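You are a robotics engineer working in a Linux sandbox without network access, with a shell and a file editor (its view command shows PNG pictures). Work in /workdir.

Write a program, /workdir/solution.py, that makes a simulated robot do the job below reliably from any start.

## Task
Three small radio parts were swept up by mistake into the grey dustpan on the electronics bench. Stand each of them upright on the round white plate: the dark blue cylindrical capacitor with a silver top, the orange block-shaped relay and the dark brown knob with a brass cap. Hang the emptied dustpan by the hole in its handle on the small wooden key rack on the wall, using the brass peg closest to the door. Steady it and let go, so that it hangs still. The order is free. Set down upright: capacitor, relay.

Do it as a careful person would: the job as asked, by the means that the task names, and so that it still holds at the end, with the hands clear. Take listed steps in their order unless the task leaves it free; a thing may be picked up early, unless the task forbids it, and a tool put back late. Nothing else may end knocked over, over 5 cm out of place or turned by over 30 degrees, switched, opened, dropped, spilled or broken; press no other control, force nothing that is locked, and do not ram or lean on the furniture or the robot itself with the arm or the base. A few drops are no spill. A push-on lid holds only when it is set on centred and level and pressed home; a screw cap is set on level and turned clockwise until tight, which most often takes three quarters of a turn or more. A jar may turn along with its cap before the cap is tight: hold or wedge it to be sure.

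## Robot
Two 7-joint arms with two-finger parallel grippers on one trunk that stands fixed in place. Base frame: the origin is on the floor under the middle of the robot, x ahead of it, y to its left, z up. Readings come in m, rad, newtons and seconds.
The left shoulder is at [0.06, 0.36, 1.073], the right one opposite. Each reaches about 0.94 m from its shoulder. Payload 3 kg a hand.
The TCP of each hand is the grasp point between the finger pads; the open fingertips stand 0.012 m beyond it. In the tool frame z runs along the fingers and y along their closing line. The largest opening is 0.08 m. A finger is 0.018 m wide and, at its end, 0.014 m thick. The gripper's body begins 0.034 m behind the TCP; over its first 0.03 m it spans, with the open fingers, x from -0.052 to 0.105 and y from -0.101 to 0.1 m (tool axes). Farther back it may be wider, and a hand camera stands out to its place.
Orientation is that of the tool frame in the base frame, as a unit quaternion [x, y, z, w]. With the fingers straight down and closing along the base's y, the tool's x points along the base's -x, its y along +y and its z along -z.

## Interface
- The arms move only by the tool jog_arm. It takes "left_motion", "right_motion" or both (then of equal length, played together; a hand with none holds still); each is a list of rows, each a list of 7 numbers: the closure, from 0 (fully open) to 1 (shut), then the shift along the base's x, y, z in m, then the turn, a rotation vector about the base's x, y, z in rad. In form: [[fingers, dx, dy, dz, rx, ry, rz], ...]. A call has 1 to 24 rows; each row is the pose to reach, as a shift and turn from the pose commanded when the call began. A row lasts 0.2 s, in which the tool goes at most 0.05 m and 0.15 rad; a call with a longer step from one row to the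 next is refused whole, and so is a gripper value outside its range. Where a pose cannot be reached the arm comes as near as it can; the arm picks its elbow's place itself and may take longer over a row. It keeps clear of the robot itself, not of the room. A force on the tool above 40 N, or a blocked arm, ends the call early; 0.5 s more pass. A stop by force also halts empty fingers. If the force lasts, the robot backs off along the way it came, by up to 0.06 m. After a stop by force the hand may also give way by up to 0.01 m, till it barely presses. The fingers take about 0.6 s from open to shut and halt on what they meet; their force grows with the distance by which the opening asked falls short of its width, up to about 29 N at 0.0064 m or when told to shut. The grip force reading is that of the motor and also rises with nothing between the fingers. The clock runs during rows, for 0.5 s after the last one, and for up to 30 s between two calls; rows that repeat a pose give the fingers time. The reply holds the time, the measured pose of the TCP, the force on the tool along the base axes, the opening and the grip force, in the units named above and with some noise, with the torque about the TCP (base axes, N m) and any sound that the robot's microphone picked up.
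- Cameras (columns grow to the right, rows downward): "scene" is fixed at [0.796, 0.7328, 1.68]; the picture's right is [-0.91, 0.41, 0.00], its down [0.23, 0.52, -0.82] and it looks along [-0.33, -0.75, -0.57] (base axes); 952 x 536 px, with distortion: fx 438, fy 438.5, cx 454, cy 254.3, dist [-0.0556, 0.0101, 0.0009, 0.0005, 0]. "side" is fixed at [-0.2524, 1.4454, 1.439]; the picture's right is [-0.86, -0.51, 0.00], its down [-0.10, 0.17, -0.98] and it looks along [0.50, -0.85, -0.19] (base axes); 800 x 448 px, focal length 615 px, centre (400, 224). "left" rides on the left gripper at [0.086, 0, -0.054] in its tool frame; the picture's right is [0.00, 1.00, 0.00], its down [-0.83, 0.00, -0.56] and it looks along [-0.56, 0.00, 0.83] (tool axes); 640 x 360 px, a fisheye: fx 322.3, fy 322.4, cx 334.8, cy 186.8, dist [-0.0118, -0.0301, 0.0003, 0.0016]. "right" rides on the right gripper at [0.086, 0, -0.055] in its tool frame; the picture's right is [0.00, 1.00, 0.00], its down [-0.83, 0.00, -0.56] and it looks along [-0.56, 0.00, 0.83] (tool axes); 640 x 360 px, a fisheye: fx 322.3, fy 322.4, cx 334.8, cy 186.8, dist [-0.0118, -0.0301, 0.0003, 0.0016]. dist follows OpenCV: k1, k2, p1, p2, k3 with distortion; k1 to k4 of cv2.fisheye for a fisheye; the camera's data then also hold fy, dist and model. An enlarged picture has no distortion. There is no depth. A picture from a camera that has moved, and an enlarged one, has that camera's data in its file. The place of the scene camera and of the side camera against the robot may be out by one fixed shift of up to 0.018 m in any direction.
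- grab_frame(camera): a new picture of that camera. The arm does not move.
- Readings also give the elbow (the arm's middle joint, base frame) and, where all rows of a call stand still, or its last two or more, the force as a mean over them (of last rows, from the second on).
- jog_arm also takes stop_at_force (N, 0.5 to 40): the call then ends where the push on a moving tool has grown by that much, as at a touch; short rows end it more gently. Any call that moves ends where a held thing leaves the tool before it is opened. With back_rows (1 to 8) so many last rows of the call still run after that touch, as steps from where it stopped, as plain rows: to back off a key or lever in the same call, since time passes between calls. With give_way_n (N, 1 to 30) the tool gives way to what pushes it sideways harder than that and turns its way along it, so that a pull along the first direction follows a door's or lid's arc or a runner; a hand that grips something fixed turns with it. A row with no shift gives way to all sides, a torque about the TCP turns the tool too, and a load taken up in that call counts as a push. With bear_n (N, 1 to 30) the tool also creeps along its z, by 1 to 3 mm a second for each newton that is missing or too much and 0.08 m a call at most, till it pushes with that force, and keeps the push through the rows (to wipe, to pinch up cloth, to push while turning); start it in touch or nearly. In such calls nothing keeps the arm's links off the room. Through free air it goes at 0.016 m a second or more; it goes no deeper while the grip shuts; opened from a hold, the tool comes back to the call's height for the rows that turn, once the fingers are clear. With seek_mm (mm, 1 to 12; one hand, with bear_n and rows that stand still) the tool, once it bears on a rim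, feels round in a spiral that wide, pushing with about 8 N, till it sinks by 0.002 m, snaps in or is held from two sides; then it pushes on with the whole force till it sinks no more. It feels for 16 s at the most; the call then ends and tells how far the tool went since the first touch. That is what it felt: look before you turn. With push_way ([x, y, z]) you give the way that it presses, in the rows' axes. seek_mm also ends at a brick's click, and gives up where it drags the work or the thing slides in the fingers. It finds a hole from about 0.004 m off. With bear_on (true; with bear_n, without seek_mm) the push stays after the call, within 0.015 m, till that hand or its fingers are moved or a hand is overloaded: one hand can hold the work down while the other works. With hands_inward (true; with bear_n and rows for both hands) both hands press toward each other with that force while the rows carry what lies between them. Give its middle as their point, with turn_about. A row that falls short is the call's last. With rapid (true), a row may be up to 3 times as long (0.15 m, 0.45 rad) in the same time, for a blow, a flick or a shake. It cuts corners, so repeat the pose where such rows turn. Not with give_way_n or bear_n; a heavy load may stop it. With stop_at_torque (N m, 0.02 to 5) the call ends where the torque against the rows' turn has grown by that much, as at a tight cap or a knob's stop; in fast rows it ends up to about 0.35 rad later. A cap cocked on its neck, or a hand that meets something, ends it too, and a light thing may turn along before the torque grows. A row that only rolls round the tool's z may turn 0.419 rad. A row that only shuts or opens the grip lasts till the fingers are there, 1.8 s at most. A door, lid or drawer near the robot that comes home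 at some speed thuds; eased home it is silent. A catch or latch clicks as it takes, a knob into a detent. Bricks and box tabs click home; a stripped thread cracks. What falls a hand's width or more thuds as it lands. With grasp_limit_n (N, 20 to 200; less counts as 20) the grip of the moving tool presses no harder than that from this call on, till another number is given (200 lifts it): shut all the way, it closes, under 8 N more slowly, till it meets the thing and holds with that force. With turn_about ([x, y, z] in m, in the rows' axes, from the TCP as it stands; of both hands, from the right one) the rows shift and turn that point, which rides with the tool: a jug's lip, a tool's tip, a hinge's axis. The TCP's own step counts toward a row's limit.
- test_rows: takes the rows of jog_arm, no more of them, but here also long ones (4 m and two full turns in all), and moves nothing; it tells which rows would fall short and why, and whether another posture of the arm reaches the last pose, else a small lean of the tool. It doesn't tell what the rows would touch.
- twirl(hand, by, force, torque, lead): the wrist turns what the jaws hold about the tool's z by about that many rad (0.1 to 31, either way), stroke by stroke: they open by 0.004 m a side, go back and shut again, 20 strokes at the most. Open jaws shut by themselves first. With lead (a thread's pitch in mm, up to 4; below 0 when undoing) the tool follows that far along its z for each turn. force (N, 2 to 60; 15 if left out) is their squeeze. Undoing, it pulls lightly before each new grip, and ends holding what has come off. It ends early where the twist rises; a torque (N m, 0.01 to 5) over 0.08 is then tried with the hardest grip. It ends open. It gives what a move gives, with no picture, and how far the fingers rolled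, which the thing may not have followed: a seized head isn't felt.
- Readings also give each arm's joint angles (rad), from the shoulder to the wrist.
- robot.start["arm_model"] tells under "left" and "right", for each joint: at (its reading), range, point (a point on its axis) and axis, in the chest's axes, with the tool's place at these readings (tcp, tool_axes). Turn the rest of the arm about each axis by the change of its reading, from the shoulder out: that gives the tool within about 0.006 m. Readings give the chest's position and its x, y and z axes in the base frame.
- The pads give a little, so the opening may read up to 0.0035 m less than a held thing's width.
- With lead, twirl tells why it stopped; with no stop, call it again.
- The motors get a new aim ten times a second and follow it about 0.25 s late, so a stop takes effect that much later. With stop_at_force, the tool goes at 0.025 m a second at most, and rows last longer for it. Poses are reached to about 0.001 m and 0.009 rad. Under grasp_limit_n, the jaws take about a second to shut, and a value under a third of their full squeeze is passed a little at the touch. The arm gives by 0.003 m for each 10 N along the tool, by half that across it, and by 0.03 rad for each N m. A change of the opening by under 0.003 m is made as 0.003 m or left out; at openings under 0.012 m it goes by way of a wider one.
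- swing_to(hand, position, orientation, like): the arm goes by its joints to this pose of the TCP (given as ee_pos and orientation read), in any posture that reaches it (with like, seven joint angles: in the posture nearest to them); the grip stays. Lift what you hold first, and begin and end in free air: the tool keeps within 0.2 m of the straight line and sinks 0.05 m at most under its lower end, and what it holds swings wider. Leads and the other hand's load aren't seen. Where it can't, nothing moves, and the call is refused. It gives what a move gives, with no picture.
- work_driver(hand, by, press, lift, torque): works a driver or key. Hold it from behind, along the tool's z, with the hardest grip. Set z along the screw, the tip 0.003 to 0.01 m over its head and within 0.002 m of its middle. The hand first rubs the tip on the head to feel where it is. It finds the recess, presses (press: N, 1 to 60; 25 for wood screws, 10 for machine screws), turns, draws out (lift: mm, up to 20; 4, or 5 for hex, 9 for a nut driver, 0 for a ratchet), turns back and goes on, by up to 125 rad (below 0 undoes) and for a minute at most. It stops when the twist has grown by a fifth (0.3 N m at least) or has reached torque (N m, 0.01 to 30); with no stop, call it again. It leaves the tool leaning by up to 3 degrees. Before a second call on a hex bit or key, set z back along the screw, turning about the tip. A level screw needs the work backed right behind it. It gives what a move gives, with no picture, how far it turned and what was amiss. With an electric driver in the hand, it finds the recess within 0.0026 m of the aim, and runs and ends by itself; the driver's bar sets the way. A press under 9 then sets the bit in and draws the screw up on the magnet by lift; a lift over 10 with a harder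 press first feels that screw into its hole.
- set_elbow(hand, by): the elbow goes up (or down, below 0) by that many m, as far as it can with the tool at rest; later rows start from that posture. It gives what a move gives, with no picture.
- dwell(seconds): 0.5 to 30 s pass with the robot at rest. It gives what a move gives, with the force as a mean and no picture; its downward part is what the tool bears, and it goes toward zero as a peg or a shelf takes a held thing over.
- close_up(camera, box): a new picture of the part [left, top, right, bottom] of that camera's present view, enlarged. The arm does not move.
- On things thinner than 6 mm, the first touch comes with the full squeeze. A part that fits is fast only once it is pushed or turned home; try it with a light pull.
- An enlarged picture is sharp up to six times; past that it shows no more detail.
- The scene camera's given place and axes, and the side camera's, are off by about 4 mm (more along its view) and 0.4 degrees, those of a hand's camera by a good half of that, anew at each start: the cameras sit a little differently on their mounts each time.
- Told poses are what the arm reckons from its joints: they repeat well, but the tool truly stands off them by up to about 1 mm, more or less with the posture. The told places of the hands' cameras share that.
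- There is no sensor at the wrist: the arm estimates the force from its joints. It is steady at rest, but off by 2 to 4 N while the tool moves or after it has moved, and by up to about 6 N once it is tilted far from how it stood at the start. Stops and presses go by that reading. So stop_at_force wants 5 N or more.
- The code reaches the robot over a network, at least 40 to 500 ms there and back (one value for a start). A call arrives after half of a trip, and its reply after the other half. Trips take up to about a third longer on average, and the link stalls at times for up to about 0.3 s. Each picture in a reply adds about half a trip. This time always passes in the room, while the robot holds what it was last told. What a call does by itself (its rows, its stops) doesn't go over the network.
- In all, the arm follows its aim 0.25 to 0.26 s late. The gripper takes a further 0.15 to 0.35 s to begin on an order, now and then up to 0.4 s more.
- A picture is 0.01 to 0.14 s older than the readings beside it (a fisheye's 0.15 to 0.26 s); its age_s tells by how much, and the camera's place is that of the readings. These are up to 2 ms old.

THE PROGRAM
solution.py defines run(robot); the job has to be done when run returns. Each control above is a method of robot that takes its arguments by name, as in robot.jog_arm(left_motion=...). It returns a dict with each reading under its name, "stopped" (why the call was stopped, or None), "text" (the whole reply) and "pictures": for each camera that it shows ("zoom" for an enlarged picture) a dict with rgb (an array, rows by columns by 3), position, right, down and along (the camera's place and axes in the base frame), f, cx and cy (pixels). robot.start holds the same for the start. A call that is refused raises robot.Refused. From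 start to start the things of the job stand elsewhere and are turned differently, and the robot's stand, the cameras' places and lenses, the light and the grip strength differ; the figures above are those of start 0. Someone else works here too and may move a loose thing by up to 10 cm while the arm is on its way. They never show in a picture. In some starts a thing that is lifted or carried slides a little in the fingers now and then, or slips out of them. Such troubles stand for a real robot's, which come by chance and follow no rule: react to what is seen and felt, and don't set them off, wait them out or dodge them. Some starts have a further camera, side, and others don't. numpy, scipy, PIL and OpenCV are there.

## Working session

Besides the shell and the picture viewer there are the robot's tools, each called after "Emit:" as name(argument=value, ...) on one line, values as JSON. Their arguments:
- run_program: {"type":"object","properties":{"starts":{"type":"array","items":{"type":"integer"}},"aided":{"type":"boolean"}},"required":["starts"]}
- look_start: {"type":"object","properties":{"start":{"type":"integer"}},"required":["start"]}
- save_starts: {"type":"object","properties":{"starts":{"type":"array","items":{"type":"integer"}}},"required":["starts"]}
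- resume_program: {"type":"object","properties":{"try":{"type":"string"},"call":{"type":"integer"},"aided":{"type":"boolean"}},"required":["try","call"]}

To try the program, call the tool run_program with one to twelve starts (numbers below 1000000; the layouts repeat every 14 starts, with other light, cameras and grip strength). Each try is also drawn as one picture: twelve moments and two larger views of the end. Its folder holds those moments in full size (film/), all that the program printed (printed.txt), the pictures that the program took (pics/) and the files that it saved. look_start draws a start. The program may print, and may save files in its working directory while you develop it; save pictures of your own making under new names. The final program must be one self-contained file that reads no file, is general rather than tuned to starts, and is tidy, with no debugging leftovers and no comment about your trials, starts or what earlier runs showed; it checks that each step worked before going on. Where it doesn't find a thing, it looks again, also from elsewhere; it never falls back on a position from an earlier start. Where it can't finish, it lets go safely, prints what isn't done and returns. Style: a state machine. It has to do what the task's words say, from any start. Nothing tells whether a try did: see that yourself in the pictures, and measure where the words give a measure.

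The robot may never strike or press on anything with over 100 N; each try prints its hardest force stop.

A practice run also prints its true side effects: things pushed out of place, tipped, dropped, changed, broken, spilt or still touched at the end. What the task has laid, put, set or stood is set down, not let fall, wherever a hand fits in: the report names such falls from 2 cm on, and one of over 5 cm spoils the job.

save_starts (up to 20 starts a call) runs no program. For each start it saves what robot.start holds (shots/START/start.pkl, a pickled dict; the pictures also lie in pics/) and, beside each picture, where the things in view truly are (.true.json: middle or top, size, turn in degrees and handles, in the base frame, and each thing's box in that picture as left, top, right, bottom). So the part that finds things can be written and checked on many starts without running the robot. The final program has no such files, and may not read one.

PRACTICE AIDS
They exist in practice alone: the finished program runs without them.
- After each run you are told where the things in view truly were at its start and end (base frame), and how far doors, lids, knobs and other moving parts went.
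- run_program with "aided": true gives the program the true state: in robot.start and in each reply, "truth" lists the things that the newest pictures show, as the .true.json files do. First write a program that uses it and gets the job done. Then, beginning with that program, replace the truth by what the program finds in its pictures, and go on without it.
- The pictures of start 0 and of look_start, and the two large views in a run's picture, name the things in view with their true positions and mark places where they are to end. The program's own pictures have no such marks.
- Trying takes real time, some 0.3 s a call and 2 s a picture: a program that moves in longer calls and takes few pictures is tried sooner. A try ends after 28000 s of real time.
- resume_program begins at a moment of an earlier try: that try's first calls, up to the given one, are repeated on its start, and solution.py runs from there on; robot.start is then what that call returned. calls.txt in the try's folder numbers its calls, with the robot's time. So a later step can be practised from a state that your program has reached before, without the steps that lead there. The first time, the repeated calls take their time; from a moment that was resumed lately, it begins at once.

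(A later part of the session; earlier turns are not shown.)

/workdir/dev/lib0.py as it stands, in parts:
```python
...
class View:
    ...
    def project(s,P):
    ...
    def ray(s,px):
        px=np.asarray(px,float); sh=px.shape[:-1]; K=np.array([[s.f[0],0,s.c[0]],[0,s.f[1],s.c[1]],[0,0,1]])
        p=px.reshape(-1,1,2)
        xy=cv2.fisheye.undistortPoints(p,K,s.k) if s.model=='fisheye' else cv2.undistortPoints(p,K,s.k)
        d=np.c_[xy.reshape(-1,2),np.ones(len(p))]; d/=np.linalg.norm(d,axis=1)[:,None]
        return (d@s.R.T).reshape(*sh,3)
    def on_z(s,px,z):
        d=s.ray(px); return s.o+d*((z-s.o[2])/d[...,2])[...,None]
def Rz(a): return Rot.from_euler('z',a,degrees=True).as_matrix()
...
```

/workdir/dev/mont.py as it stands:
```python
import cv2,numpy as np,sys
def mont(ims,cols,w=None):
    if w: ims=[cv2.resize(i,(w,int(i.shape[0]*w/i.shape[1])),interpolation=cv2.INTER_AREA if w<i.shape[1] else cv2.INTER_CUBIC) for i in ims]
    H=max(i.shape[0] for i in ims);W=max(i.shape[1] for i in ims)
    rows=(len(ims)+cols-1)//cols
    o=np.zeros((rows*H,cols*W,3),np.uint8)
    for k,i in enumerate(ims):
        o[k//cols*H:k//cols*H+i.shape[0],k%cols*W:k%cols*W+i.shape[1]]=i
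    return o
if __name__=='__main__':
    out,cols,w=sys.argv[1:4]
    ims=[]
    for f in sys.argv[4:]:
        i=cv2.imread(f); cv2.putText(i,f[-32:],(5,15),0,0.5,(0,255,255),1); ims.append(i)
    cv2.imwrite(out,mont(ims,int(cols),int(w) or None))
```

View /workdir/view/a.png

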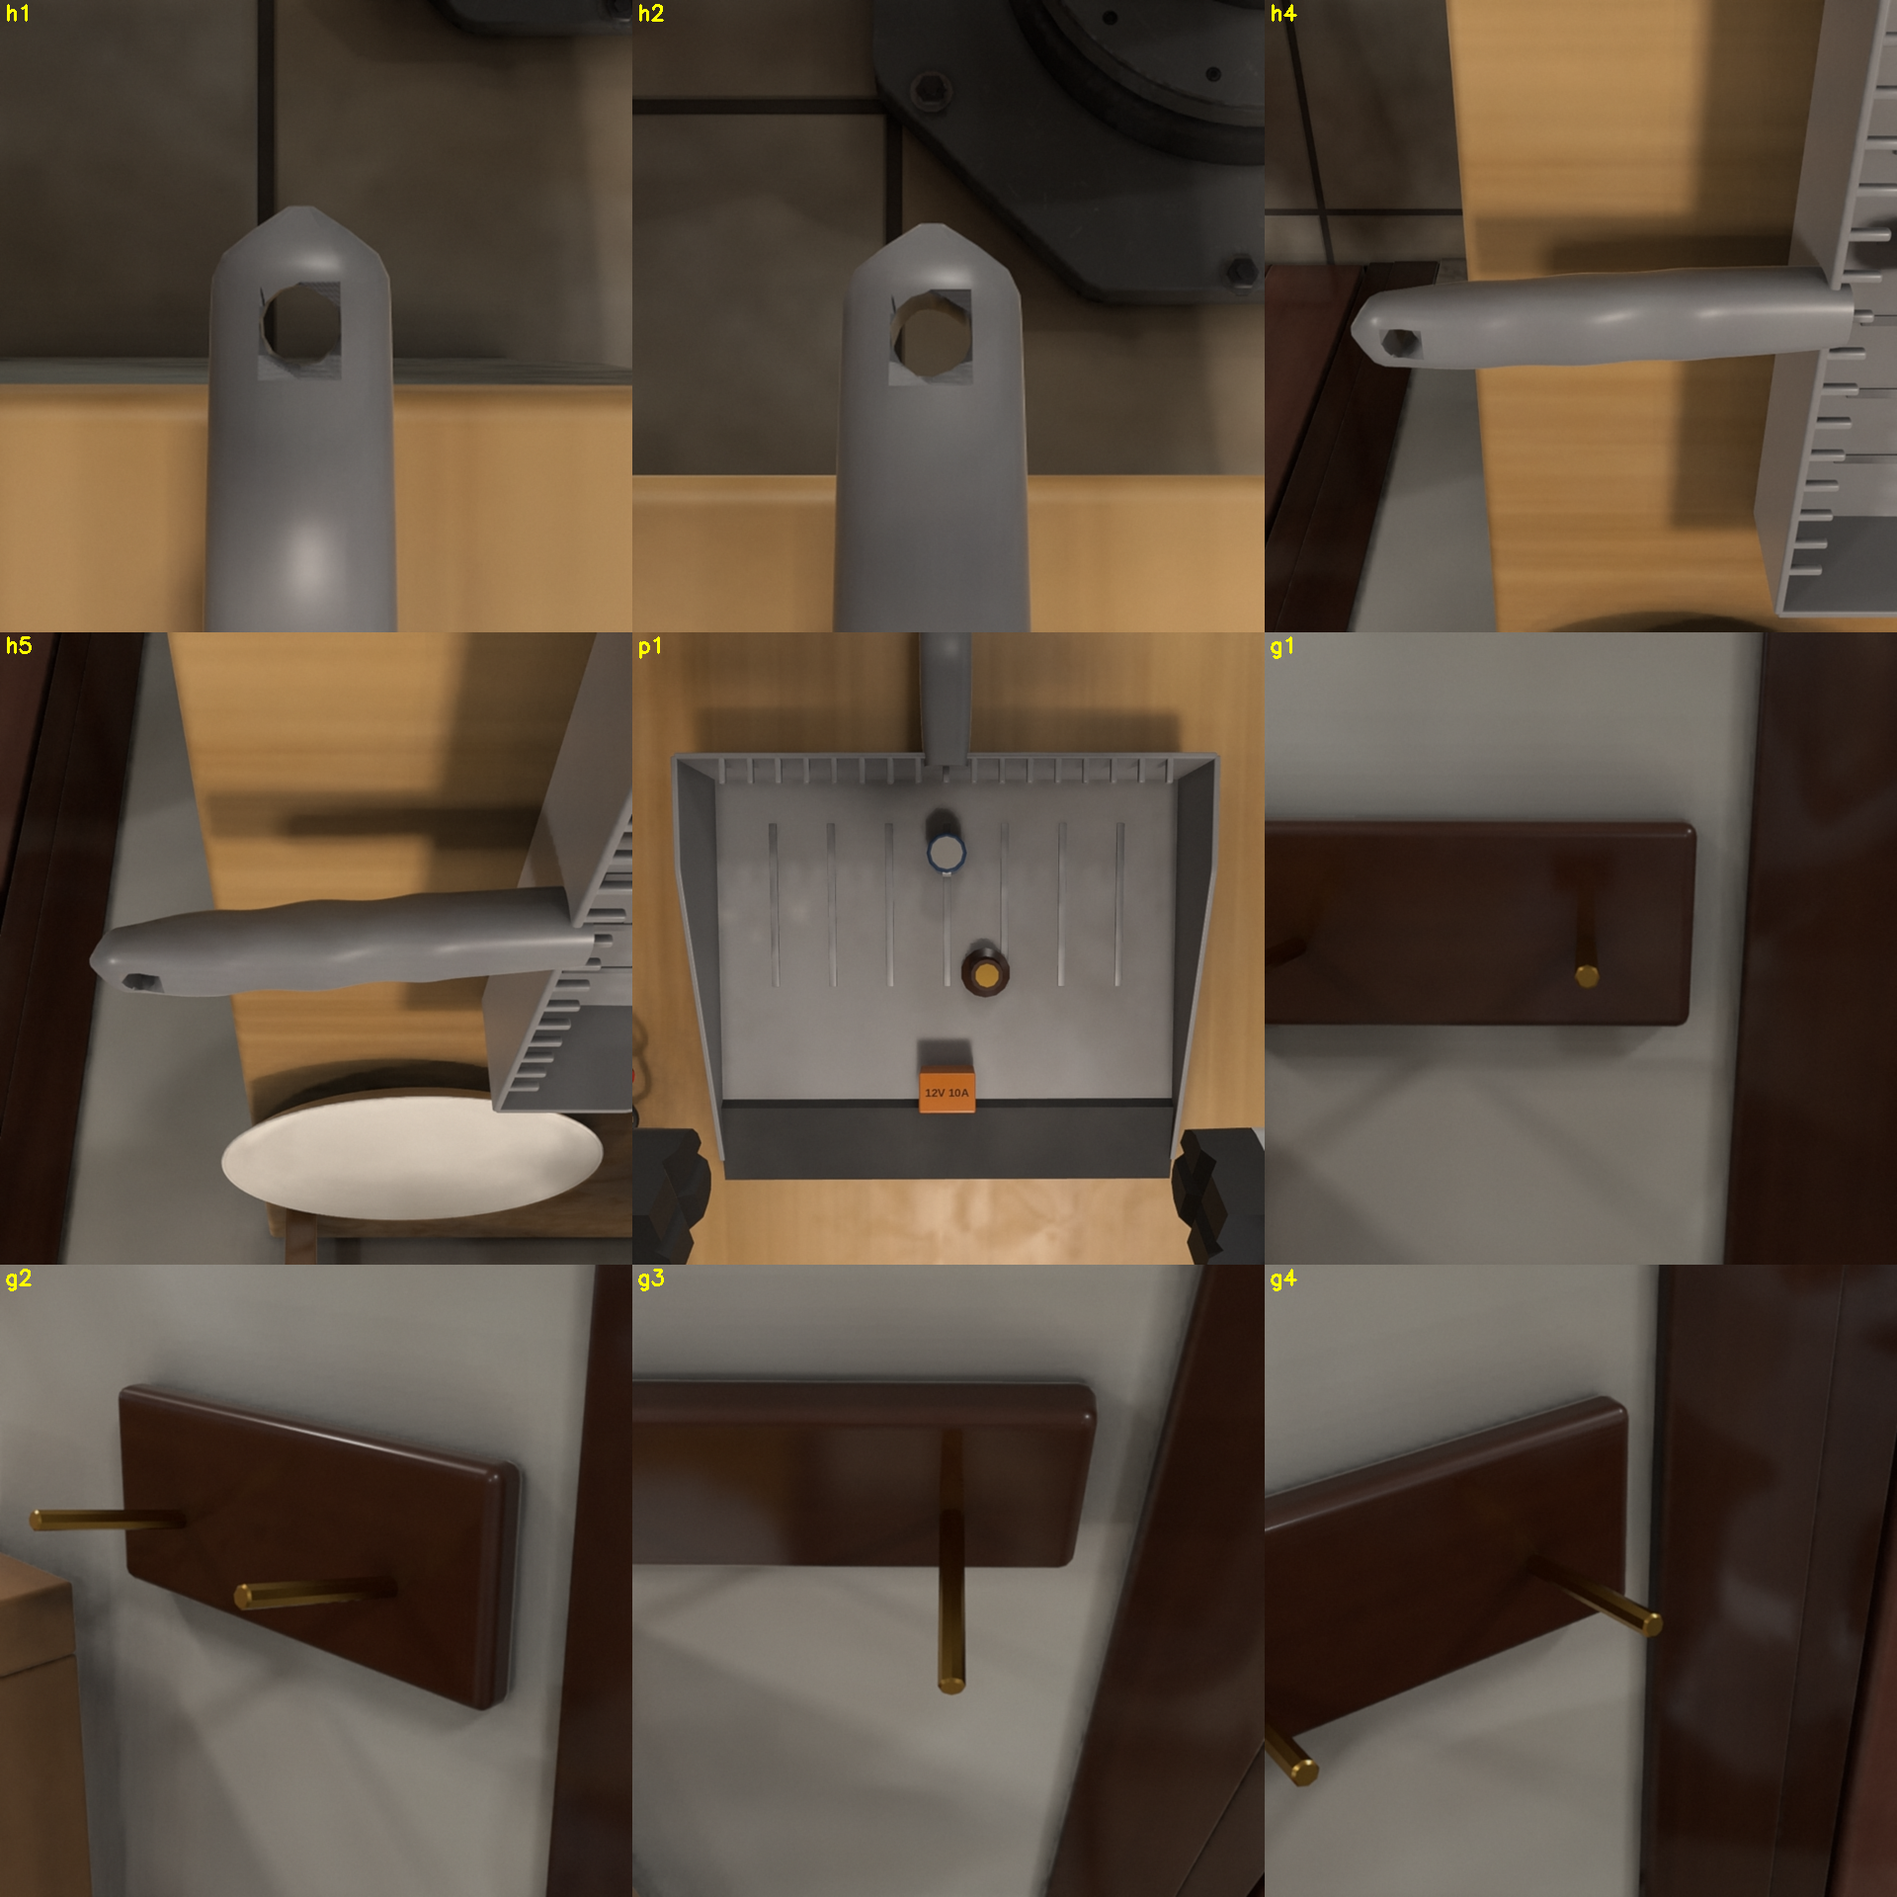

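```bash
cd /workdir && cat > dev/tri.py <<'E'
import sys; sys.path.insert(0,'/workdir/dev')
from lib0 import *
np.set_printoptions(precision=4,suppress=True)
d=pickle.load(open('runs/004_start0/out.pkl','rb')); d.update(pickle.load(open('runs/003_start0/out.pkl','rb')))
B=Rz(45)
def tri(name,**o):
    A=np.zeros((3,3));b=np.zeros(3)
    for n,px in o.items():
        v=View(d[n]); r=v.ray(np.array(px)%640); M=np.eye(3)-np.outer(r,r); A+=M; b+=M@v.o
    P=np.linalg.solve(A,b)
    print(name,B.T@P,[np.round(View(d[n]).project(P)-np.array(px)%640,1).tolist() for n,px in o.items()]); return P
def onz(n,px,z): return B.T@View(d[n]).on_z(np.array(px)%640,z)
def onv(n,px,v):
    w=View(d[n]); o=B.T@w.o; r=B.T@w.ray(np.array(px)%640); return o+r*(v-o[1])/r[1]
if __name__=='__main__':
    for n in 'h1 h2 h4 h5 p1 g1 g2 g3 g4'.split(): print(n,d[n]['f'],d[n]['cx'],d[n]['cy'],B.T@d[n]['position'],B.T@d[n]['along'])
    t=tri('tip',g1=(1606,988),g2=(246,1616),g3=(963,1706),g4=(1673,1645))
    b=tri('base',g2=(397,1605),g3=(963,1535),g4=(1556,1585)); print(np.linalg.norm(t-b),np.degrees(np.arcsin((t-b)[2]/np.linalg.norm(t-b))))
    tri('tip2',g2=(37,1538),g4=(1322,1794))
    print('dia',27/d['g3']['f']*np.linalg.norm(t-d['g3']['position']))
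    tri('rack tr',g1=(1711,842),g2=(500,1496),g3=(1102,1434),g4=(1640,1430))
    tri('rack br',g1=(1705,1035),g2=(490,1728),g3=(1080,1584))
    tri('rack tr back',g2=(522,1481),g3=(1102,1402),g4=(1625,1414))
    tri('handle tip',h1=(305,209),h2=(943,226),h4=(1368,334),h5=(91,971))
    tri('hole top',h1=(304,334),h2=(942,341),h4=(1419,348),h5=(145,996))
    tri('corner',p1=(681,763),h4=(1798,623),h5=(500,1124))
    for px in [(681,763),(1235,762),(686,880),(1231,880)]: print(onz('p1',px,0.915))
    for px in [(734,1193),(1184,1191),(732,1113),(1187,1112),(725,790),(1192,790)]: print(onz('p1',px,0.862))
    for px in [(264,326),(346,326),(305,286),(305,367),(214,326),(396,326),(207,630),(402,630),(305,209)]: print(onz('h1',px,0.916))
    v=-0.181
    for px in [(91,971),(145,933),(190,1009),(330,911),(330,1001),(570,897),(590,979)]: print(onv('h5',px,v))
    for px in [(601,95),(580,84),(580,109),(500,90),(500,124),(420,107),(430,136)]: 
        w=View(d['side_pan_zoom']); k=w.rgb.shape[1]/640; o=B.T@w.o; r=B.T@w.ray(np.array(px)*k); print(o+r*(v-o[1])/r[1])
E
python3 dev/tri.py
```

```text
h1 1872.5 318.6 318.6 [ 0.3945 -0.1784  1.1203] [ 0.0036 -0.006  -1.    ]
h2 1872.5 318.6 324.4 [ 0.4286 -0.1788  1.1172] [-0.1678 -0.0026 -0.9858]
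h4 960.1 322.4 322.6 [ 0.4415 -0.0396  1.1171] [-0.0001 -0.5636 -0.8261]
h5 959.5 326.0 319.2 [0.4412 0.0348 1.0382] [ 0.002  -0.8598 -0.5105]
p1 633.0 324.8 322.0 [ 0.5762 -0.1789  1.1893] [ 0.0733  0.0014 -0.9974]
g1 960.7 322.6 319.2 [ 0.2905 -0.4369  1.4118] [-0.0013 -0.9452 -0.3268]
g2 1233.9 319.0 319.0 [ 0.1035 -0.4767  1.4244] [ 0.6676 -0.6696 -0.3254]
g3 1231.7 319.0 327.2 [ 0.2903 -0.5304  1.5559] [ 0.0014 -0.5128 -0.8585]
g4 1230.7 335.8 314.9 [ 0.4216 -0.4726  1.4896] [-0.4757 -0.6807 -0.557 ]
tip [ 0.2895 -0.6402  1.3346] [[-0.6, 0.0], [-3.6, 3.8], [1.0, -2.6], [0.1, -3.0]]
base [ 0.2893 -0.688   1.3248] [[-5.1, 5.7], [2.2, -2.0], [-1.4, -5.2]]
0.048808487208863945 11.529422344667429
tip2 [ 0.3701 -0.6405  1.335 ] [[-2.5, 3.4], [-1.3, -5.8]]
dia 0.00541530507072379
rack tr [ 0.2614 -0.6909  1.3572] [[-1.4, 0.5], [-1.1, 3.2], [-0.1, -0.9], [1.3, -3.3]]
rack br [ 0.2608 -0.6898  1.3018] [[-0.1, -1.3], [-3.8, 3.4], [2.0, -3.2]]
rack tr back [ 0.2612 -0.6979  1.359 ] [[-2.7, 5.1], [-0.2, -1.1], [0.3, -4.4]]
handle tip [ 0.382  -0.181   0.9142] [[1.4, -10.3], [0.0, -8.5], [3.6, -1.9], [4.8, 1.5]]
hole top [ 0.3962 -0.181   0.9212] [[1.7, -6.1], [0.5, -8.1], [3.3, -0.0], [2.8, 0.3]]
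corner [ 0.5077 -0.303   0.9082] [[-3.0, -4.8], [2.6, -1.8], [2.7, -1.5]]
[ 0.5114 -0.2988  0.915 ]
[ 0.5113 -0.0635  0.915 ]
[ 0.5607 -0.2984  0.915 ]
[ 0.5611 -0.0638  0.915 ]
[ 0.7233 -0.3015  0.862 ]
[ 0.7228 -0.0618  0.862 ]
[ 0.6798 -0.3013  0.862 ]
[ 0.6798 -0.0613  0.862 ]
[ 0.5123 -0.3001  0.862 ]
[ 0.5127 -0.0627  0.862 ]
[ 0.396  -0.1856  0.916 ]
[ 0.396  -0.1766  0.916 ]
[ 0.3917 -0.1811  0.916 ]
[ 0.4005 -0.1811  0.916 ]
[ 0.3961 -0.191   0.916 ]
[ 0.396  -0.1712  0.916 ]
[ 0.4293 -0.1918  0.916 ]
[ 0.4292 -0.1705  0.916 ]
[ 0.3833 -0.1811  0.916 ]
[ 0.3807 -0.181   0.9137]
[ 0.3936 -0.181   0.902 ]
[ 0.4072 -0.181   0.9248]
[ 0.4428 -0.181   0.895 ]
[ 0.4427 -0.181   0.9225]
[ 0.5081 -0.181   0.8903]
[ 0.51  -0.181  0.916]
[ 0.3802 -0.181   0.9246]
[ 0.394 -0.181  0.933]
[ 0.3938 -0.181   0.9167]
[ 0.4456 -0.181   0.9336]
[ 0.4455 -0.181   0.9116]
[ 0.4964 -0.181   0.9272]
[ 0.4901 -0.181   0.908 ]
```

```bash
cd /workdir && cat > dev/room.py <<'E'
import sys,json,glob; sys.path.insert(0,'/workdir/dev')
from lib0 import *
from mont import mont
np.set_printoptions(precision=3,suppress=True)
def load(s):
    d=pickle.load(open(f'/workdir/shots/{s}/start.pkl','rb')); th={}
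    for f in glob.glob(f'/workdir/shots/{s}/pics/*.true.json'):
        for t in json.load(open(f))['things']: th[t['name']]=t
    B=Rz(th['dustpan']['yaw']); c=B.T@th['dustpan']['centre']
    o=np.array([round((c[0]-0.002)/0.05)*0.05-0.26,round((c[1]+0.03)/0.05)*0.05-0.03-0.52,0])
    return d,th,B,B@o
def rview(s,c):
    d,th,B,o=load(s); v=View(d['pictures'][c]); v.o=B.T@(v.o-o); v.R=B.T@v.R; return v
def tri(name,*obs):
    A=np.zeros((3,3));b=np.zeros(3)
    for s,c,px in obs:
        v=rview(s,c); r=v.ray(np.array(px,float)); M=np.eye(3)-np.outer(r,r); A+=M; b+=M@v.o
    P=np.linalg.solve(A,b); print(name,P,[np.round(rview(s,c).project(P)-px,0).tolist() for s,c,px in obs])
def box(im,v,lo,hi,col,k=1):
    for a in range(3):
        for i in (0,1):
            for j in (0,1):
                P=np.zeros((30,3)); P[:,a]=np.linspace(lo[a],hi[a],30); P[:,(a+1)%3]=(lo,hi)[i][(a+1)%3]; P[:,(a+2)%3]=(lo,hi)[j][(a+2)%3]
                ok=((P-v.o)@v.R)[:,2]>0.3*np.linalg.norm(P-v.o,axis=1)
                if ok.sum()>1: cv2.polylines(im,[np.int32((v.project(P[ok])+.5)*k*8)],False,col,1,cv2.LINE_AA,3)
if __name__=='__main__':
    k=952/640
    tri('shelf corner',(0,'scene',(389,186)),(5,'right',(976-640,1010-720)),(1,'scene',(316*k,104*k)),(6,'scene',((1611-1280)*k,(488-360)*k)))
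    tri('bench corner',(4,'left',(1025-640,436-360)),(2,'right',(502,391-360)),(5,'left',(364,729-720)),(0,'scene',(582,392)))
    tri('supply top front corner',(0,'scene',(379,392)),(0,'side',(313,251)),(6,'scene',((1515-1280)*k,(510-360)*k)))
    tri('knob',(0,'right',(168,146)),(0,'left',(66,131)),(0,'scene',(384,233)),(1,'scene',(400*k,273*k)))
    boxes=[((0.11,0,0.82),(1.2,0.70,0.86)),((0.11,0,1.255),(1.2,0.26,1.28)),((0.125,0,0.86),(0.15,0.12,1.255)),((0.34,0.15,0.86),(0.52,0.36,1.0)),((-0.12,0,0.5),(-0.04,0.02,1.8)),((-0.03,0,1.3),(0.11,0.012,1.36))]
    ims=[]
    for s,c in [(4,'right'),(5,'right'),(4,'left'),(0,'side'),(2,'scene'),(1,'scene')]:
        v=rview(s,c); kk=952/v.rgb.shape[1]; im=cv2.resize(v.rgb[...,::-1],None,fx=kk,fy=kk)
        for lo,hi in boxes: box(im,v,lo,hi,(0,255,0),kk)
        ims.append(im)
    cv2.imwrite('view/a.png',mont(ims,2))
E
python3 dev/room.py
```

```text
shelf corner [0.116 0.271 1.298] [[5.0, 3.0], [-8.0, 11.0], [6.0, 11.0], [-16.0, 0.0]]
bench corner [0.112 0.702 0.867] [[-1.0, -0.0], [3.0, 1.0], [-3.0, -1.0], [0.0, 1.0]]
supply top front corner [0.36  0.34  1.036] [[-2.0, -10.0], [8.0, 9.0], [-15.0, -11.0]]
knob [-0.208  0.048  0.95 ] [[5.0, 4.0], [-2.0, -1.0], [3.0, 1.0], [5.0, 3.0]]
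```

View /workdir/view/a.png

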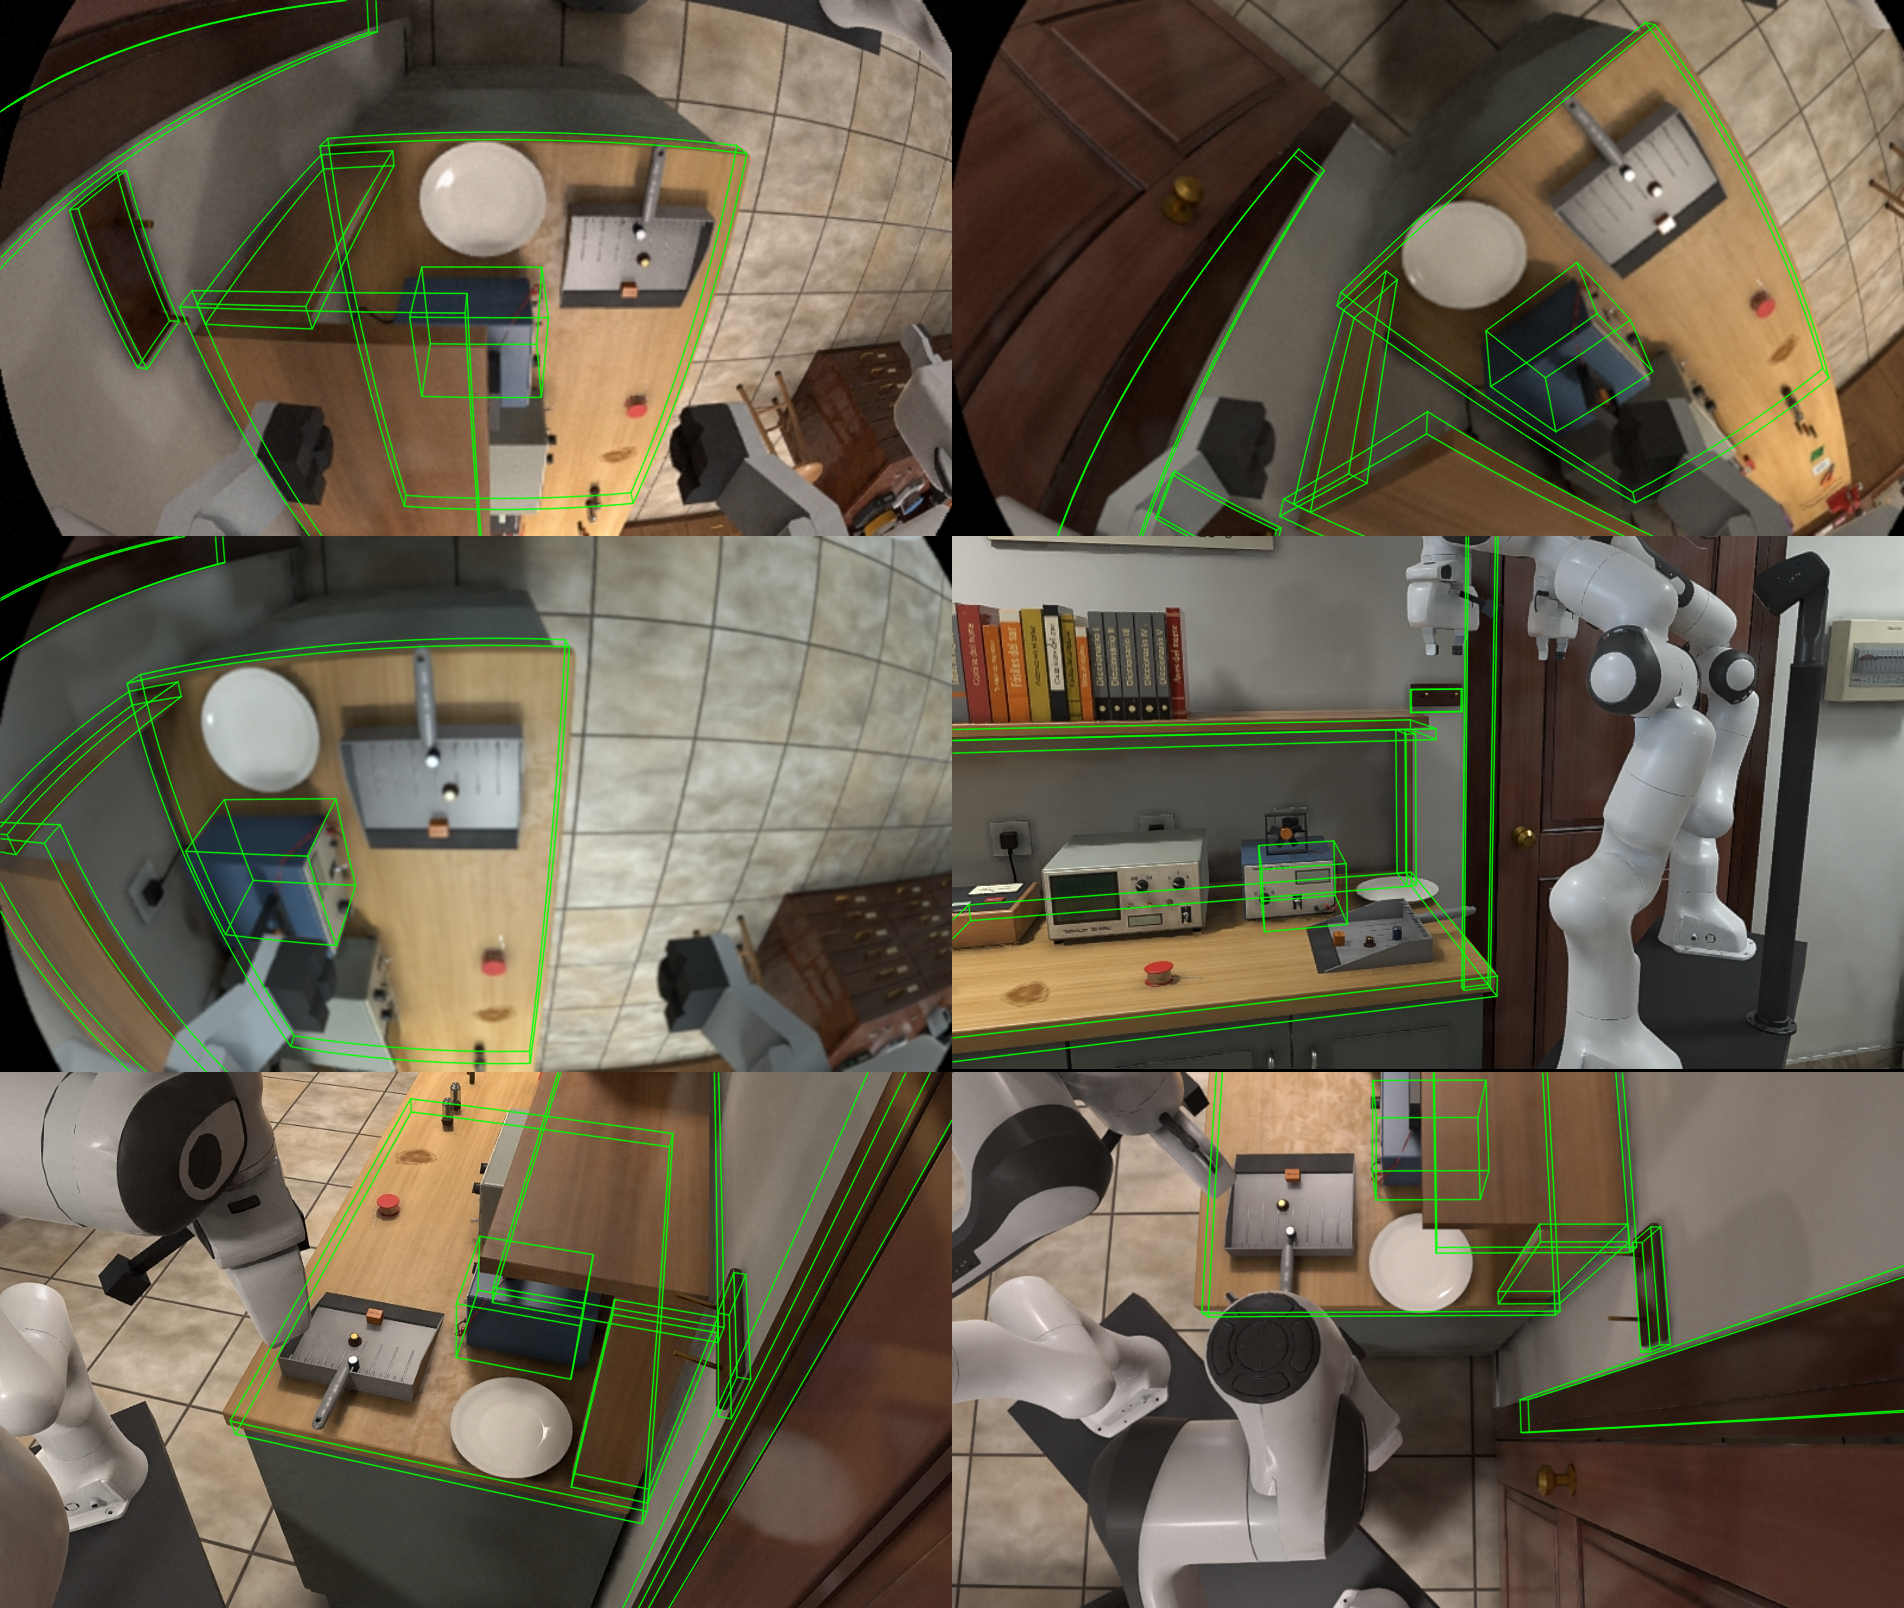

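```bash
cd /workdir && mkdir -p src && cat > src/10_geom.py <<'E'
"""Stand three radio parts from the dustpan on the plate, then hang the dustpan on the key rack.

The job is a state machine (class Job). Every place comes from the hand cameras; the constants
below are only the shapes of the things and of the furniture.
"""
from collections import namedtuple

import cv2
import numpy as np
from scipy.ndimage import gaussian_filter1d
from scipy.optimize import least_squares, minimize
from scipy.spatial.transform import Rotation

HANDS = ("left", "right")
X, Y, Z = np.eye(3)


# ---------------------------------------------------------------- geometry

def unit(v):
    return v / np.linalg.norm(v, axis=-1, keepdims=True)


def turn(axis, degrees):
    return cv2.Rodrigues(unit(np.asarray(axis, float)) * np.radians(degrees))[0]


def rotvec(matrix):
    return Rotation.from_matrix(matrix).as_rotvec()


def heading(v):
    return np.degrees(np.arctan2(v[1], v[0]))


class Pose:
    """A place p and an orientation R. Calling it carries local points into the outer frame."""

    def __init__(self, p=(0, 0, 0), R=np.eye(3)):
        self.p, self.R = np.array(p, float), np.array(R, float)

    def __call__(self, points):
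        return np.asarray(points, float) @ self.R.T + self.p

    def __mul__(self, other):
        return Pose(self(other.p), self.R @ other.R)

    def inverse(self):
        return Pose(-self.p @ self.R, self.R.T)

    def local(self, points):
        return (np.asarray(points, float) - self.p) @ self.R

    def shifted(self, shift):
        return Pose(self.p + shift, self.R)

    def at_height(self, z):
        return Pose((self.p[0], self.p[1], z), self.R)

    def step_to(self, other):
        """The shift and the rotation vector that lead to the other pose."""
        return np.r_[other.p - self.p, rotvec(other.R @ self.R.T)]

    def stepped(self, step):
        return Pose(self.p + step[:3], cv2.Rodrigues(np.array(step[3:], float))[0] @ self.R)


def line(start, goal, shift, angle):
    """Poses from just after start up to goal, at most shift (m) and angle (rad) apart."""
    step = start.step_to(goal)
    count = int(max(np.linalg.norm(step[:3]) / shift, np.linalg.norm(step[3:]) / angle)) + 1
    return [start.stepped(step * i / count) for i in range(1, count + 1)]


def circle(radius, z=0.0, count=24):
    angles = np.arange(count) * 2 * np.pi / count
    return np.c_[radius * np.cos(angles), radius * np.sin(angles), np.full(count, z)]


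def lattice(*axes):
    return np.stack(np.meshgrid(*axes, indexing="ij"), -1).reshape(-1, len(axes))


def fingers_down(yaw, lean=0.0):
    """Tool orientation with the camera looking toward yaw; a lean makes it look more steeply."""
    return turn(Z, yaw) @ turn(Y, 180 + lean)


E
cat > src/30_arm.py <<'E'
# ---------------------------------------------------------------- arm model

# Balls (x, y, z, radius) round the gripper and its camera, in the tool frame.
HAND_BALLS = np.array(
    [(0, y, z, 0.031) for y in (-0.075, -0.04, 0, 0.04, 0.075) for z in (-0.064, -0.085)]
    + [(0.092, 0, -0.066, 0.032), (0.055, 0, -0.09, 0.02), (0, 0, -0.125, 0.05),
       (0.045, 0, -0.125, 0.04), (0, 0, -0.18, 0.052), (0, 0, -0.235, 0.052)])


class Arm:
    """Kinematics of one arm in the base frame."""

    def __init__(self, model, chest):
        self.home = np.array(model["at"])
        self.low, self.high = np.array(model["range"]).T
        self.points = chest(model["point"])
        self.axes = unit(np.array(model["axis"]) @ chest.R.T)
        self.cross = np.array([np.cross(np.eye(3), axis) for axis in self.axes])
        axes = Rotation.from_matrix(np.array(model["tool_axes"]).T).as_matrix()
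        self.tool = chest * Pose(model["tcp"], axes)

    def forward(self, q):
        """The tool's pose, and a point on each joint's axis with that axis."""
        by = (q - self.home)[:, None, None]
        turns = np.eye(3) + np.sin(by) * self.cross + (1 - np.cos(by)) * self.cross @ self.cross
        R, shift = np.eye(3), np.zeros(3)
        points, axes = np.empty((7, 3)), np.empty((7, 3))
        for i in range(7):
            points[i], axes[i] = R @ self.points[i] + shift, R @ self.axes[i]
            R = R @ turns[i]
            shift = points[i] - R @ self.points[i]
        return Pose(shift, R) * self.tool, points, axes

    def solve(self, goal, q, rounds=12):
        """The joint angles near q that reach the goal, or None."""
        for _ in range(rounds):
            tool, points, axes = self.forward(q)
            error = tool.step_to(goal)
            if np.abs(error).max() < 5e-4:
                return q
            jacobian = np.vstack([np.cross(axes, tool.p - points).T, axes.T])
            step = jacobian.T @ np.linalg.solve(jacobian @ jacobian.T + 1e-4 * np.eye(6), error)
            q = np.clip(q + step / max(1, np.abs(step).max() / 0.4), self.low + 0.03, self.high - 0.03)
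        return None

    def follow(self, q, poses):
        """The postures along straight lines through the poses, or None if one is out of reach."""
        postures, here = [], self.forward(q)[0]
        for goal in poses:
            for pose in line(here, goal, 0.04, 0.15):
                q = self.solve(pose, q)
                if q is None:
                    return None
                postures.append(q)
            here = goal
        return postures

    def slack(self, q):
        """How far (rad) the posture is from a joint's end or from a stretched elbow."""
        return min((q - self.low).min(), (self.high - q).min(), q[3] - 0.55)

    def balls(self, q):
        """Balls (x, y, z, radius) that cover the arm and its hand."""
        tool, points, axes = self.forward(q)
        shoulder, upper, elbow, wrist = points[[1, 2, 3, 5]]
        forearm = wrist + axes[4] * ((elbow - wrist) @ axes[4])
        centres = np.vstack([np.linspace(shoulder, upper, 4), np.linspace(forearm, wrist, 6),
                             elbow + np.outer((-0.045, 0.045), axes[3]),
                             wrist + np.outer((-0.05, 0.05), axes[5])])
        radii = [0.075] * 4 + [0.065] * 8 + [0.06] * 2
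        return np.vstack([np.c_[centres, radii], np.c_[tool(HAND_BALLS[:, :3]), HAND_BALLS[:, 3]]])


E
cat > dev/reach.py <<'E'
import sys,time; sys.path.insert(0,'/workdir/dev')
from room import load
exec(open('src/10_geom.py').read()+open('src/30_arm.py').read())
np.set_printoptions(precision=2,suppress=True,linewidth=200)
BOX=np.array([((-3,-1,0),(3,0.0,3)),((-1,-1,0),(-0.04,0.025,3)),((-0.24,0,0.92),(-0.18,0.08,0.98)),((0.12,0,0),(2,0.71,0.86)),((0.13,0,1.255),(2,0.28,1.29)),((0.13,0,0.86),(0.155,0.115,1.29)),((0.36,0.11,0.86),(0.55,0.36,1.0))])
def clear(room,b):
    c=room.local(b[:,:3])[:,None]; d=np.linalg.norm(np.maximum(np.maximum(BOX[:,0]-c,c-BOX[:,1]),0),axis=2)-b[:,3:]
    return d.min()
rng=np.random.default_rng(0)
d,th,B,o=load(0); arm=Arm(d['arm_model']['left'],Pose(d['chest position']))
CAM=np.array([0.086,0,-0.055]); AL=np.array([-0.5634,0,0.8262])
def look(P,R,d): return Pose(B@P-R@(CAM+AL*d),R)
q=arm.home
for p in [Pose(B@[0.45,-0.18,1.15],fingers_down(45)),look([0.395,-0.18,0.92],fingers_down(45,34),.2),look([0.395,-0.18,0.92],fingers_down(45,44),.2),look([0.395,-0.18,0.92],fingers_down(45,0),.2),look([0.44,-0.18,0.91],fingers_down(-45,0),.25)]:
    q=arm.follow(q,[p])[-1]; print(q)
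for s in [0,3,4,5,12,13]:
    d,th,B,o=load(s); room=Pose(o,B)
    grip=Pose((-0.045,0,0.047),fingers_down(0,15)); hole=np.array([-0.114,0,0.0545])
    pan=room*Pose((0.219,0.52,0.86))
    def hung(p,t): 
        R=turn(X,t)@np.c_[-Z,-X,Y]; return room*Pose(np.array(p)-R@hole,R)
    for h in HANDS:
        arm=Arm(d['arm_model'][h],Pose(d['chest position']))
        path=[pan*grip,(pan*grip).shifted(0.2*Z), hung((0.15,0.5,1.33),12)*grip, hung((-0.03,0.3,1.36),12)*grip,hung((0,0.1,1.345),12)*grip,hung((0,0.03,1.33),12)*grip]
        t=time.time(); res=[]
        for k in range(25):
            q=arm.solve(path[-1],rng.uniform(arm.low,arm.high),60)
            if q is None: continue
            res.append((min(arm.slack(q),0.5),clear(room,arm.balls(q)[:14]),q))
        res.sort(key=lambda r:-r[0])
        print(s,h,len(res),[(round(a,2),round(b,2),q) for a,b,q in res[:2]])
        q=arm.home
        for p in path:
            qs=arm.follow(q,[p])
            if qs is None: print('    fail'); break
            q=qs[-1]; print('    ',q,round(min(map(arm.slack,qs)),2),round(min(clear(room,arm.balls(x)[:14]) for x in qs),2))
E
python3 dev/reach.py | sed 's/np.float64//g; s/array//g'
```

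```text
[ 0.   -0.47  0.35  2.31  0.16  1.28  1.06]
[ 0.04 -0.16  0.19  2.38  0.54  1.32  0.76]
[ 0.01 -0.04  0.14  2.29  0.6   1.44  0.68]
[ 0.11 -0.45  0.48  2.6   0.25  0.97  1.19]
[ 0.33 -0.56  0.05  2.64  0.03  1.06 -0.43]
0 left 11 [((0.23), (-0.02), ([ 0.22,  0.98,  1.04,  0.92, -2.63,  0.2 , -1.32])), ((0.23), (0.15), ([ 1.43,  1.09, -1.24,  0.94,  2.63,  0.23,  1.51]))]
     [ 0.05 -0.01  0.27  2.55  0.35  0.76  0.83] 0.49 0.19
     [ 0.03 -0.33  0.23  2.3   0.31  1.31  0.93] 0.51 0.22
     [ 0.14 -0.87  0.2   2.74  2.25  0.66  0.98] 0.29 0.24
    fail
0 right 10 [(0.5, (0.13), ([ 1.68, -0.09, -1.21,  2.07, -1.84,  1.36, -1.08])), (0.5, (0.13), ([-1.15, -0.36,  1.41,  2.06, -1.55,  0.97, -1.04]))]
     [ 0.7   0.79  0.35  1.31 -0.2   1.33  0.27] 0.76 0.1
     [ 0.75  0.73  0.37  0.9  -0.18  1.8   0.25] 0.35 0.11
    fail
3 left 16 [((0.23), (0.15), ([-1.78, -1.01,  2.  ,  0.98,  2.63,  0.29,  1.4 ])), ((0.2), (-0.02), ([ 0.25,  0.97,  0.91,  0.8 , -2.66,  0.06, -1.19]))]
     [-0.04  0.05  0.26  2.46  0.29  0.79  0.78] 0.57 0.19
     [-0.06 -0.25  0.23  2.22  0.28  1.33  0.86] 0.59 0.21
     [ 0.04 -0.77  0.14  2.7   2.15  0.79  0.99] 0.34 0.23
    fail
3 right 12 [(0.5, (0.13), ([-0.08,  0.13,  0.57,  1.9 , -1.81,  1.36, -1.11])), (0.5, (0.14), ([ 1.69,  0.91, -1.7 ,  1.94, -0.97,  0.57, -1.25]))]
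     [ 0.78  1.04  0.32  0.86 -0.22  1.53  0.24] 0.31 0.08
    fail
4 left 0 []
     [0.78 0.44 0.   1.87 0.21 1.03 0.65] 0.96 0.2
     [ 0.77  0.25 -0.01  1.63  0.18  1.46  0.73] 1.08 0.2
     [ 0.67 -0.22 -0.    2.26  1.97  1.01  0.97] 0.78 0.22
     [ 0.91 -0.02  0.34  1.92  2.41  0.49  0.69] 0.45 0.25
     [1.15 0.77 0.37 0.87 1.9  0.16 0.99] 0.32 0.13
    fail
4 right 13 [((0.1), (0.11), ([-0.36, -1.16,  0.23,  2.94, -1.48,  1.28, -1.33])), ((0.1), (0.11), ([-0.37, -1.16,  0.24,  2.94, -1.47,  1.27, -1.33]))]
     [0.1  0.21 0.47 2.25 0.06 0.92 0.53] 0.66 0.04
     [ 0.06 -0.07  0.48  2.01  0.17  1.42  0.49] 0.81 0.08
     [ 0.36  0.42  0.81  1.58 -1.32  2.72 -0.94] 0.37 0.09
     [ 0.3  -0.7   0.65  2.5  -0.96  2.24 -1.21] 0.47 0.08
     [ 0.28 -1.04  0.12  2.86 -1.44  1.89 -1.32] 0.17 0.05
     [ 0.2  -1.13 -0.1   2.94 -1.67  1.75 -1.33] 0.1 0.05
5 left 0 []
     [0.39 0.02 0.18 2.52 0.4  0.7  1.04] 0.51 0.19
     [ 0.37 -0.3   0.15  2.29  0.32  1.23  1.18] 0.54 0.23
     [ 0.37 -0.76  0.31  2.61  2.71  0.43  0.62] 0.15 0.26
    fail
5 right 12 [(0.5, (0.12), ([-1.39, -1.03,  1.13,  2.27, -1.26,  0.18, -0.99])), ((0.46), (0.15), ([-1.49, -1.27,  1.16,  2.37, -0.6 , -0.01, -1.47]))]
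     [ 0.71  0.44  0.2   1.87 -0.06  1.1   0.15] 0.86 0.11
     [ 0.7   0.25  0.22  1.61 -0.02  1.54  0.14] 1.06 0.12
     [ 1.07  0.25  0.26  1.73 -1.45  2.1  -1.14] 0.56 0.14
     [ 0.91 -0.53  0.07  2.5  -1.52  1.75 -1.17] 0.54 0.27
     [ 0.72 -0.36 -0.29  2.37 -1.86  1.34 -1.1 ] 0.53 0.14
     [ 0.67 -0.25 -0.41  2.28 -1.95  1.19 -1.03] 0.71 0.13
12 left 4 [((0.09), (-0.03), ([-0.31,  1.26,  1.7 ,  1.65, -2.77,  0.59, -1.66])), ((0.06), (0.14), ([-1.26, -0.86,  1.7 ,  1.59,  2.8 ,  0.43,  1.19]))]
     [ 0.01 -0.25  0.2   2.81  0.39  0.77  0.68] 0.23 0.19
     [-0.02 -0.6   0.14  2.52  0.29  1.39  0.8 ] 0.25 0.19
     [-0.05 -1.3   0.15  2.99  1.91  0.83  1.35] 0.04 0.19
     [-0.21 -1.02  0.94  2.45  2.62  0.48  1.27] 0.08 0.19
     [-0.97 -0.81  1.48  1.86  2.77  0.49  1.17] 0.1 0.14
     [-1.26 -0.89  1.68  1.59  2.8   0.44  1.22] 0.07 0.14
12 right 16 [(0.5, (0.13), ([ 0.04, -0.12,  0.58,  2.15, -1.64,  1.41, -1.08])), (0.5, (0.13), ([ 0.72, -0.1 , -0.07,  2.15, -1.68,  1.48, -1.08]))]
     [ 0.88  0.88  0.32  1.15 -0.16  1.39  0.38] 0.6 0.06
    fail
13 left 4 [((0.13), (-0.03), ([-0.17,  1.41,  1.73,  1.36, -2.73,  0.44, -1.91])), ((0.13), (-0.03), ([-0.17,  1.41,  1.74,  1.36, -2.73,  0.45, -1.91]))]
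     [-0.08 -0.06  0.24  2.59  0.32  0.79  0.7 ] 0.43 0.2
     [-0.09 -0.37  0.2   2.34  0.28  1.35  0.78] 0.47 0.2
     [-0.04 -0.94  0.1   2.81  2.01  0.85  1.11] 0.22 0.23
     [-0.15 -0.63  0.82  2.31  2.73  0.45  0.84] 0.13 0.23
    fail
13 right 13 [(0.5, (0.13), ([ 0.5 ,  0.07,  0.07,  1.95, -1.72,  1.4 , -1.1 ])), (0.5, (0.14), ([-1.31, -0.94,  1.4 ,  2.  , -0.89,  0.62, -1.29]))]
     [ 0.89  1.12  0.26  0.7  -0.17  1.59  0.27] 0.15 0.09
    fail
```

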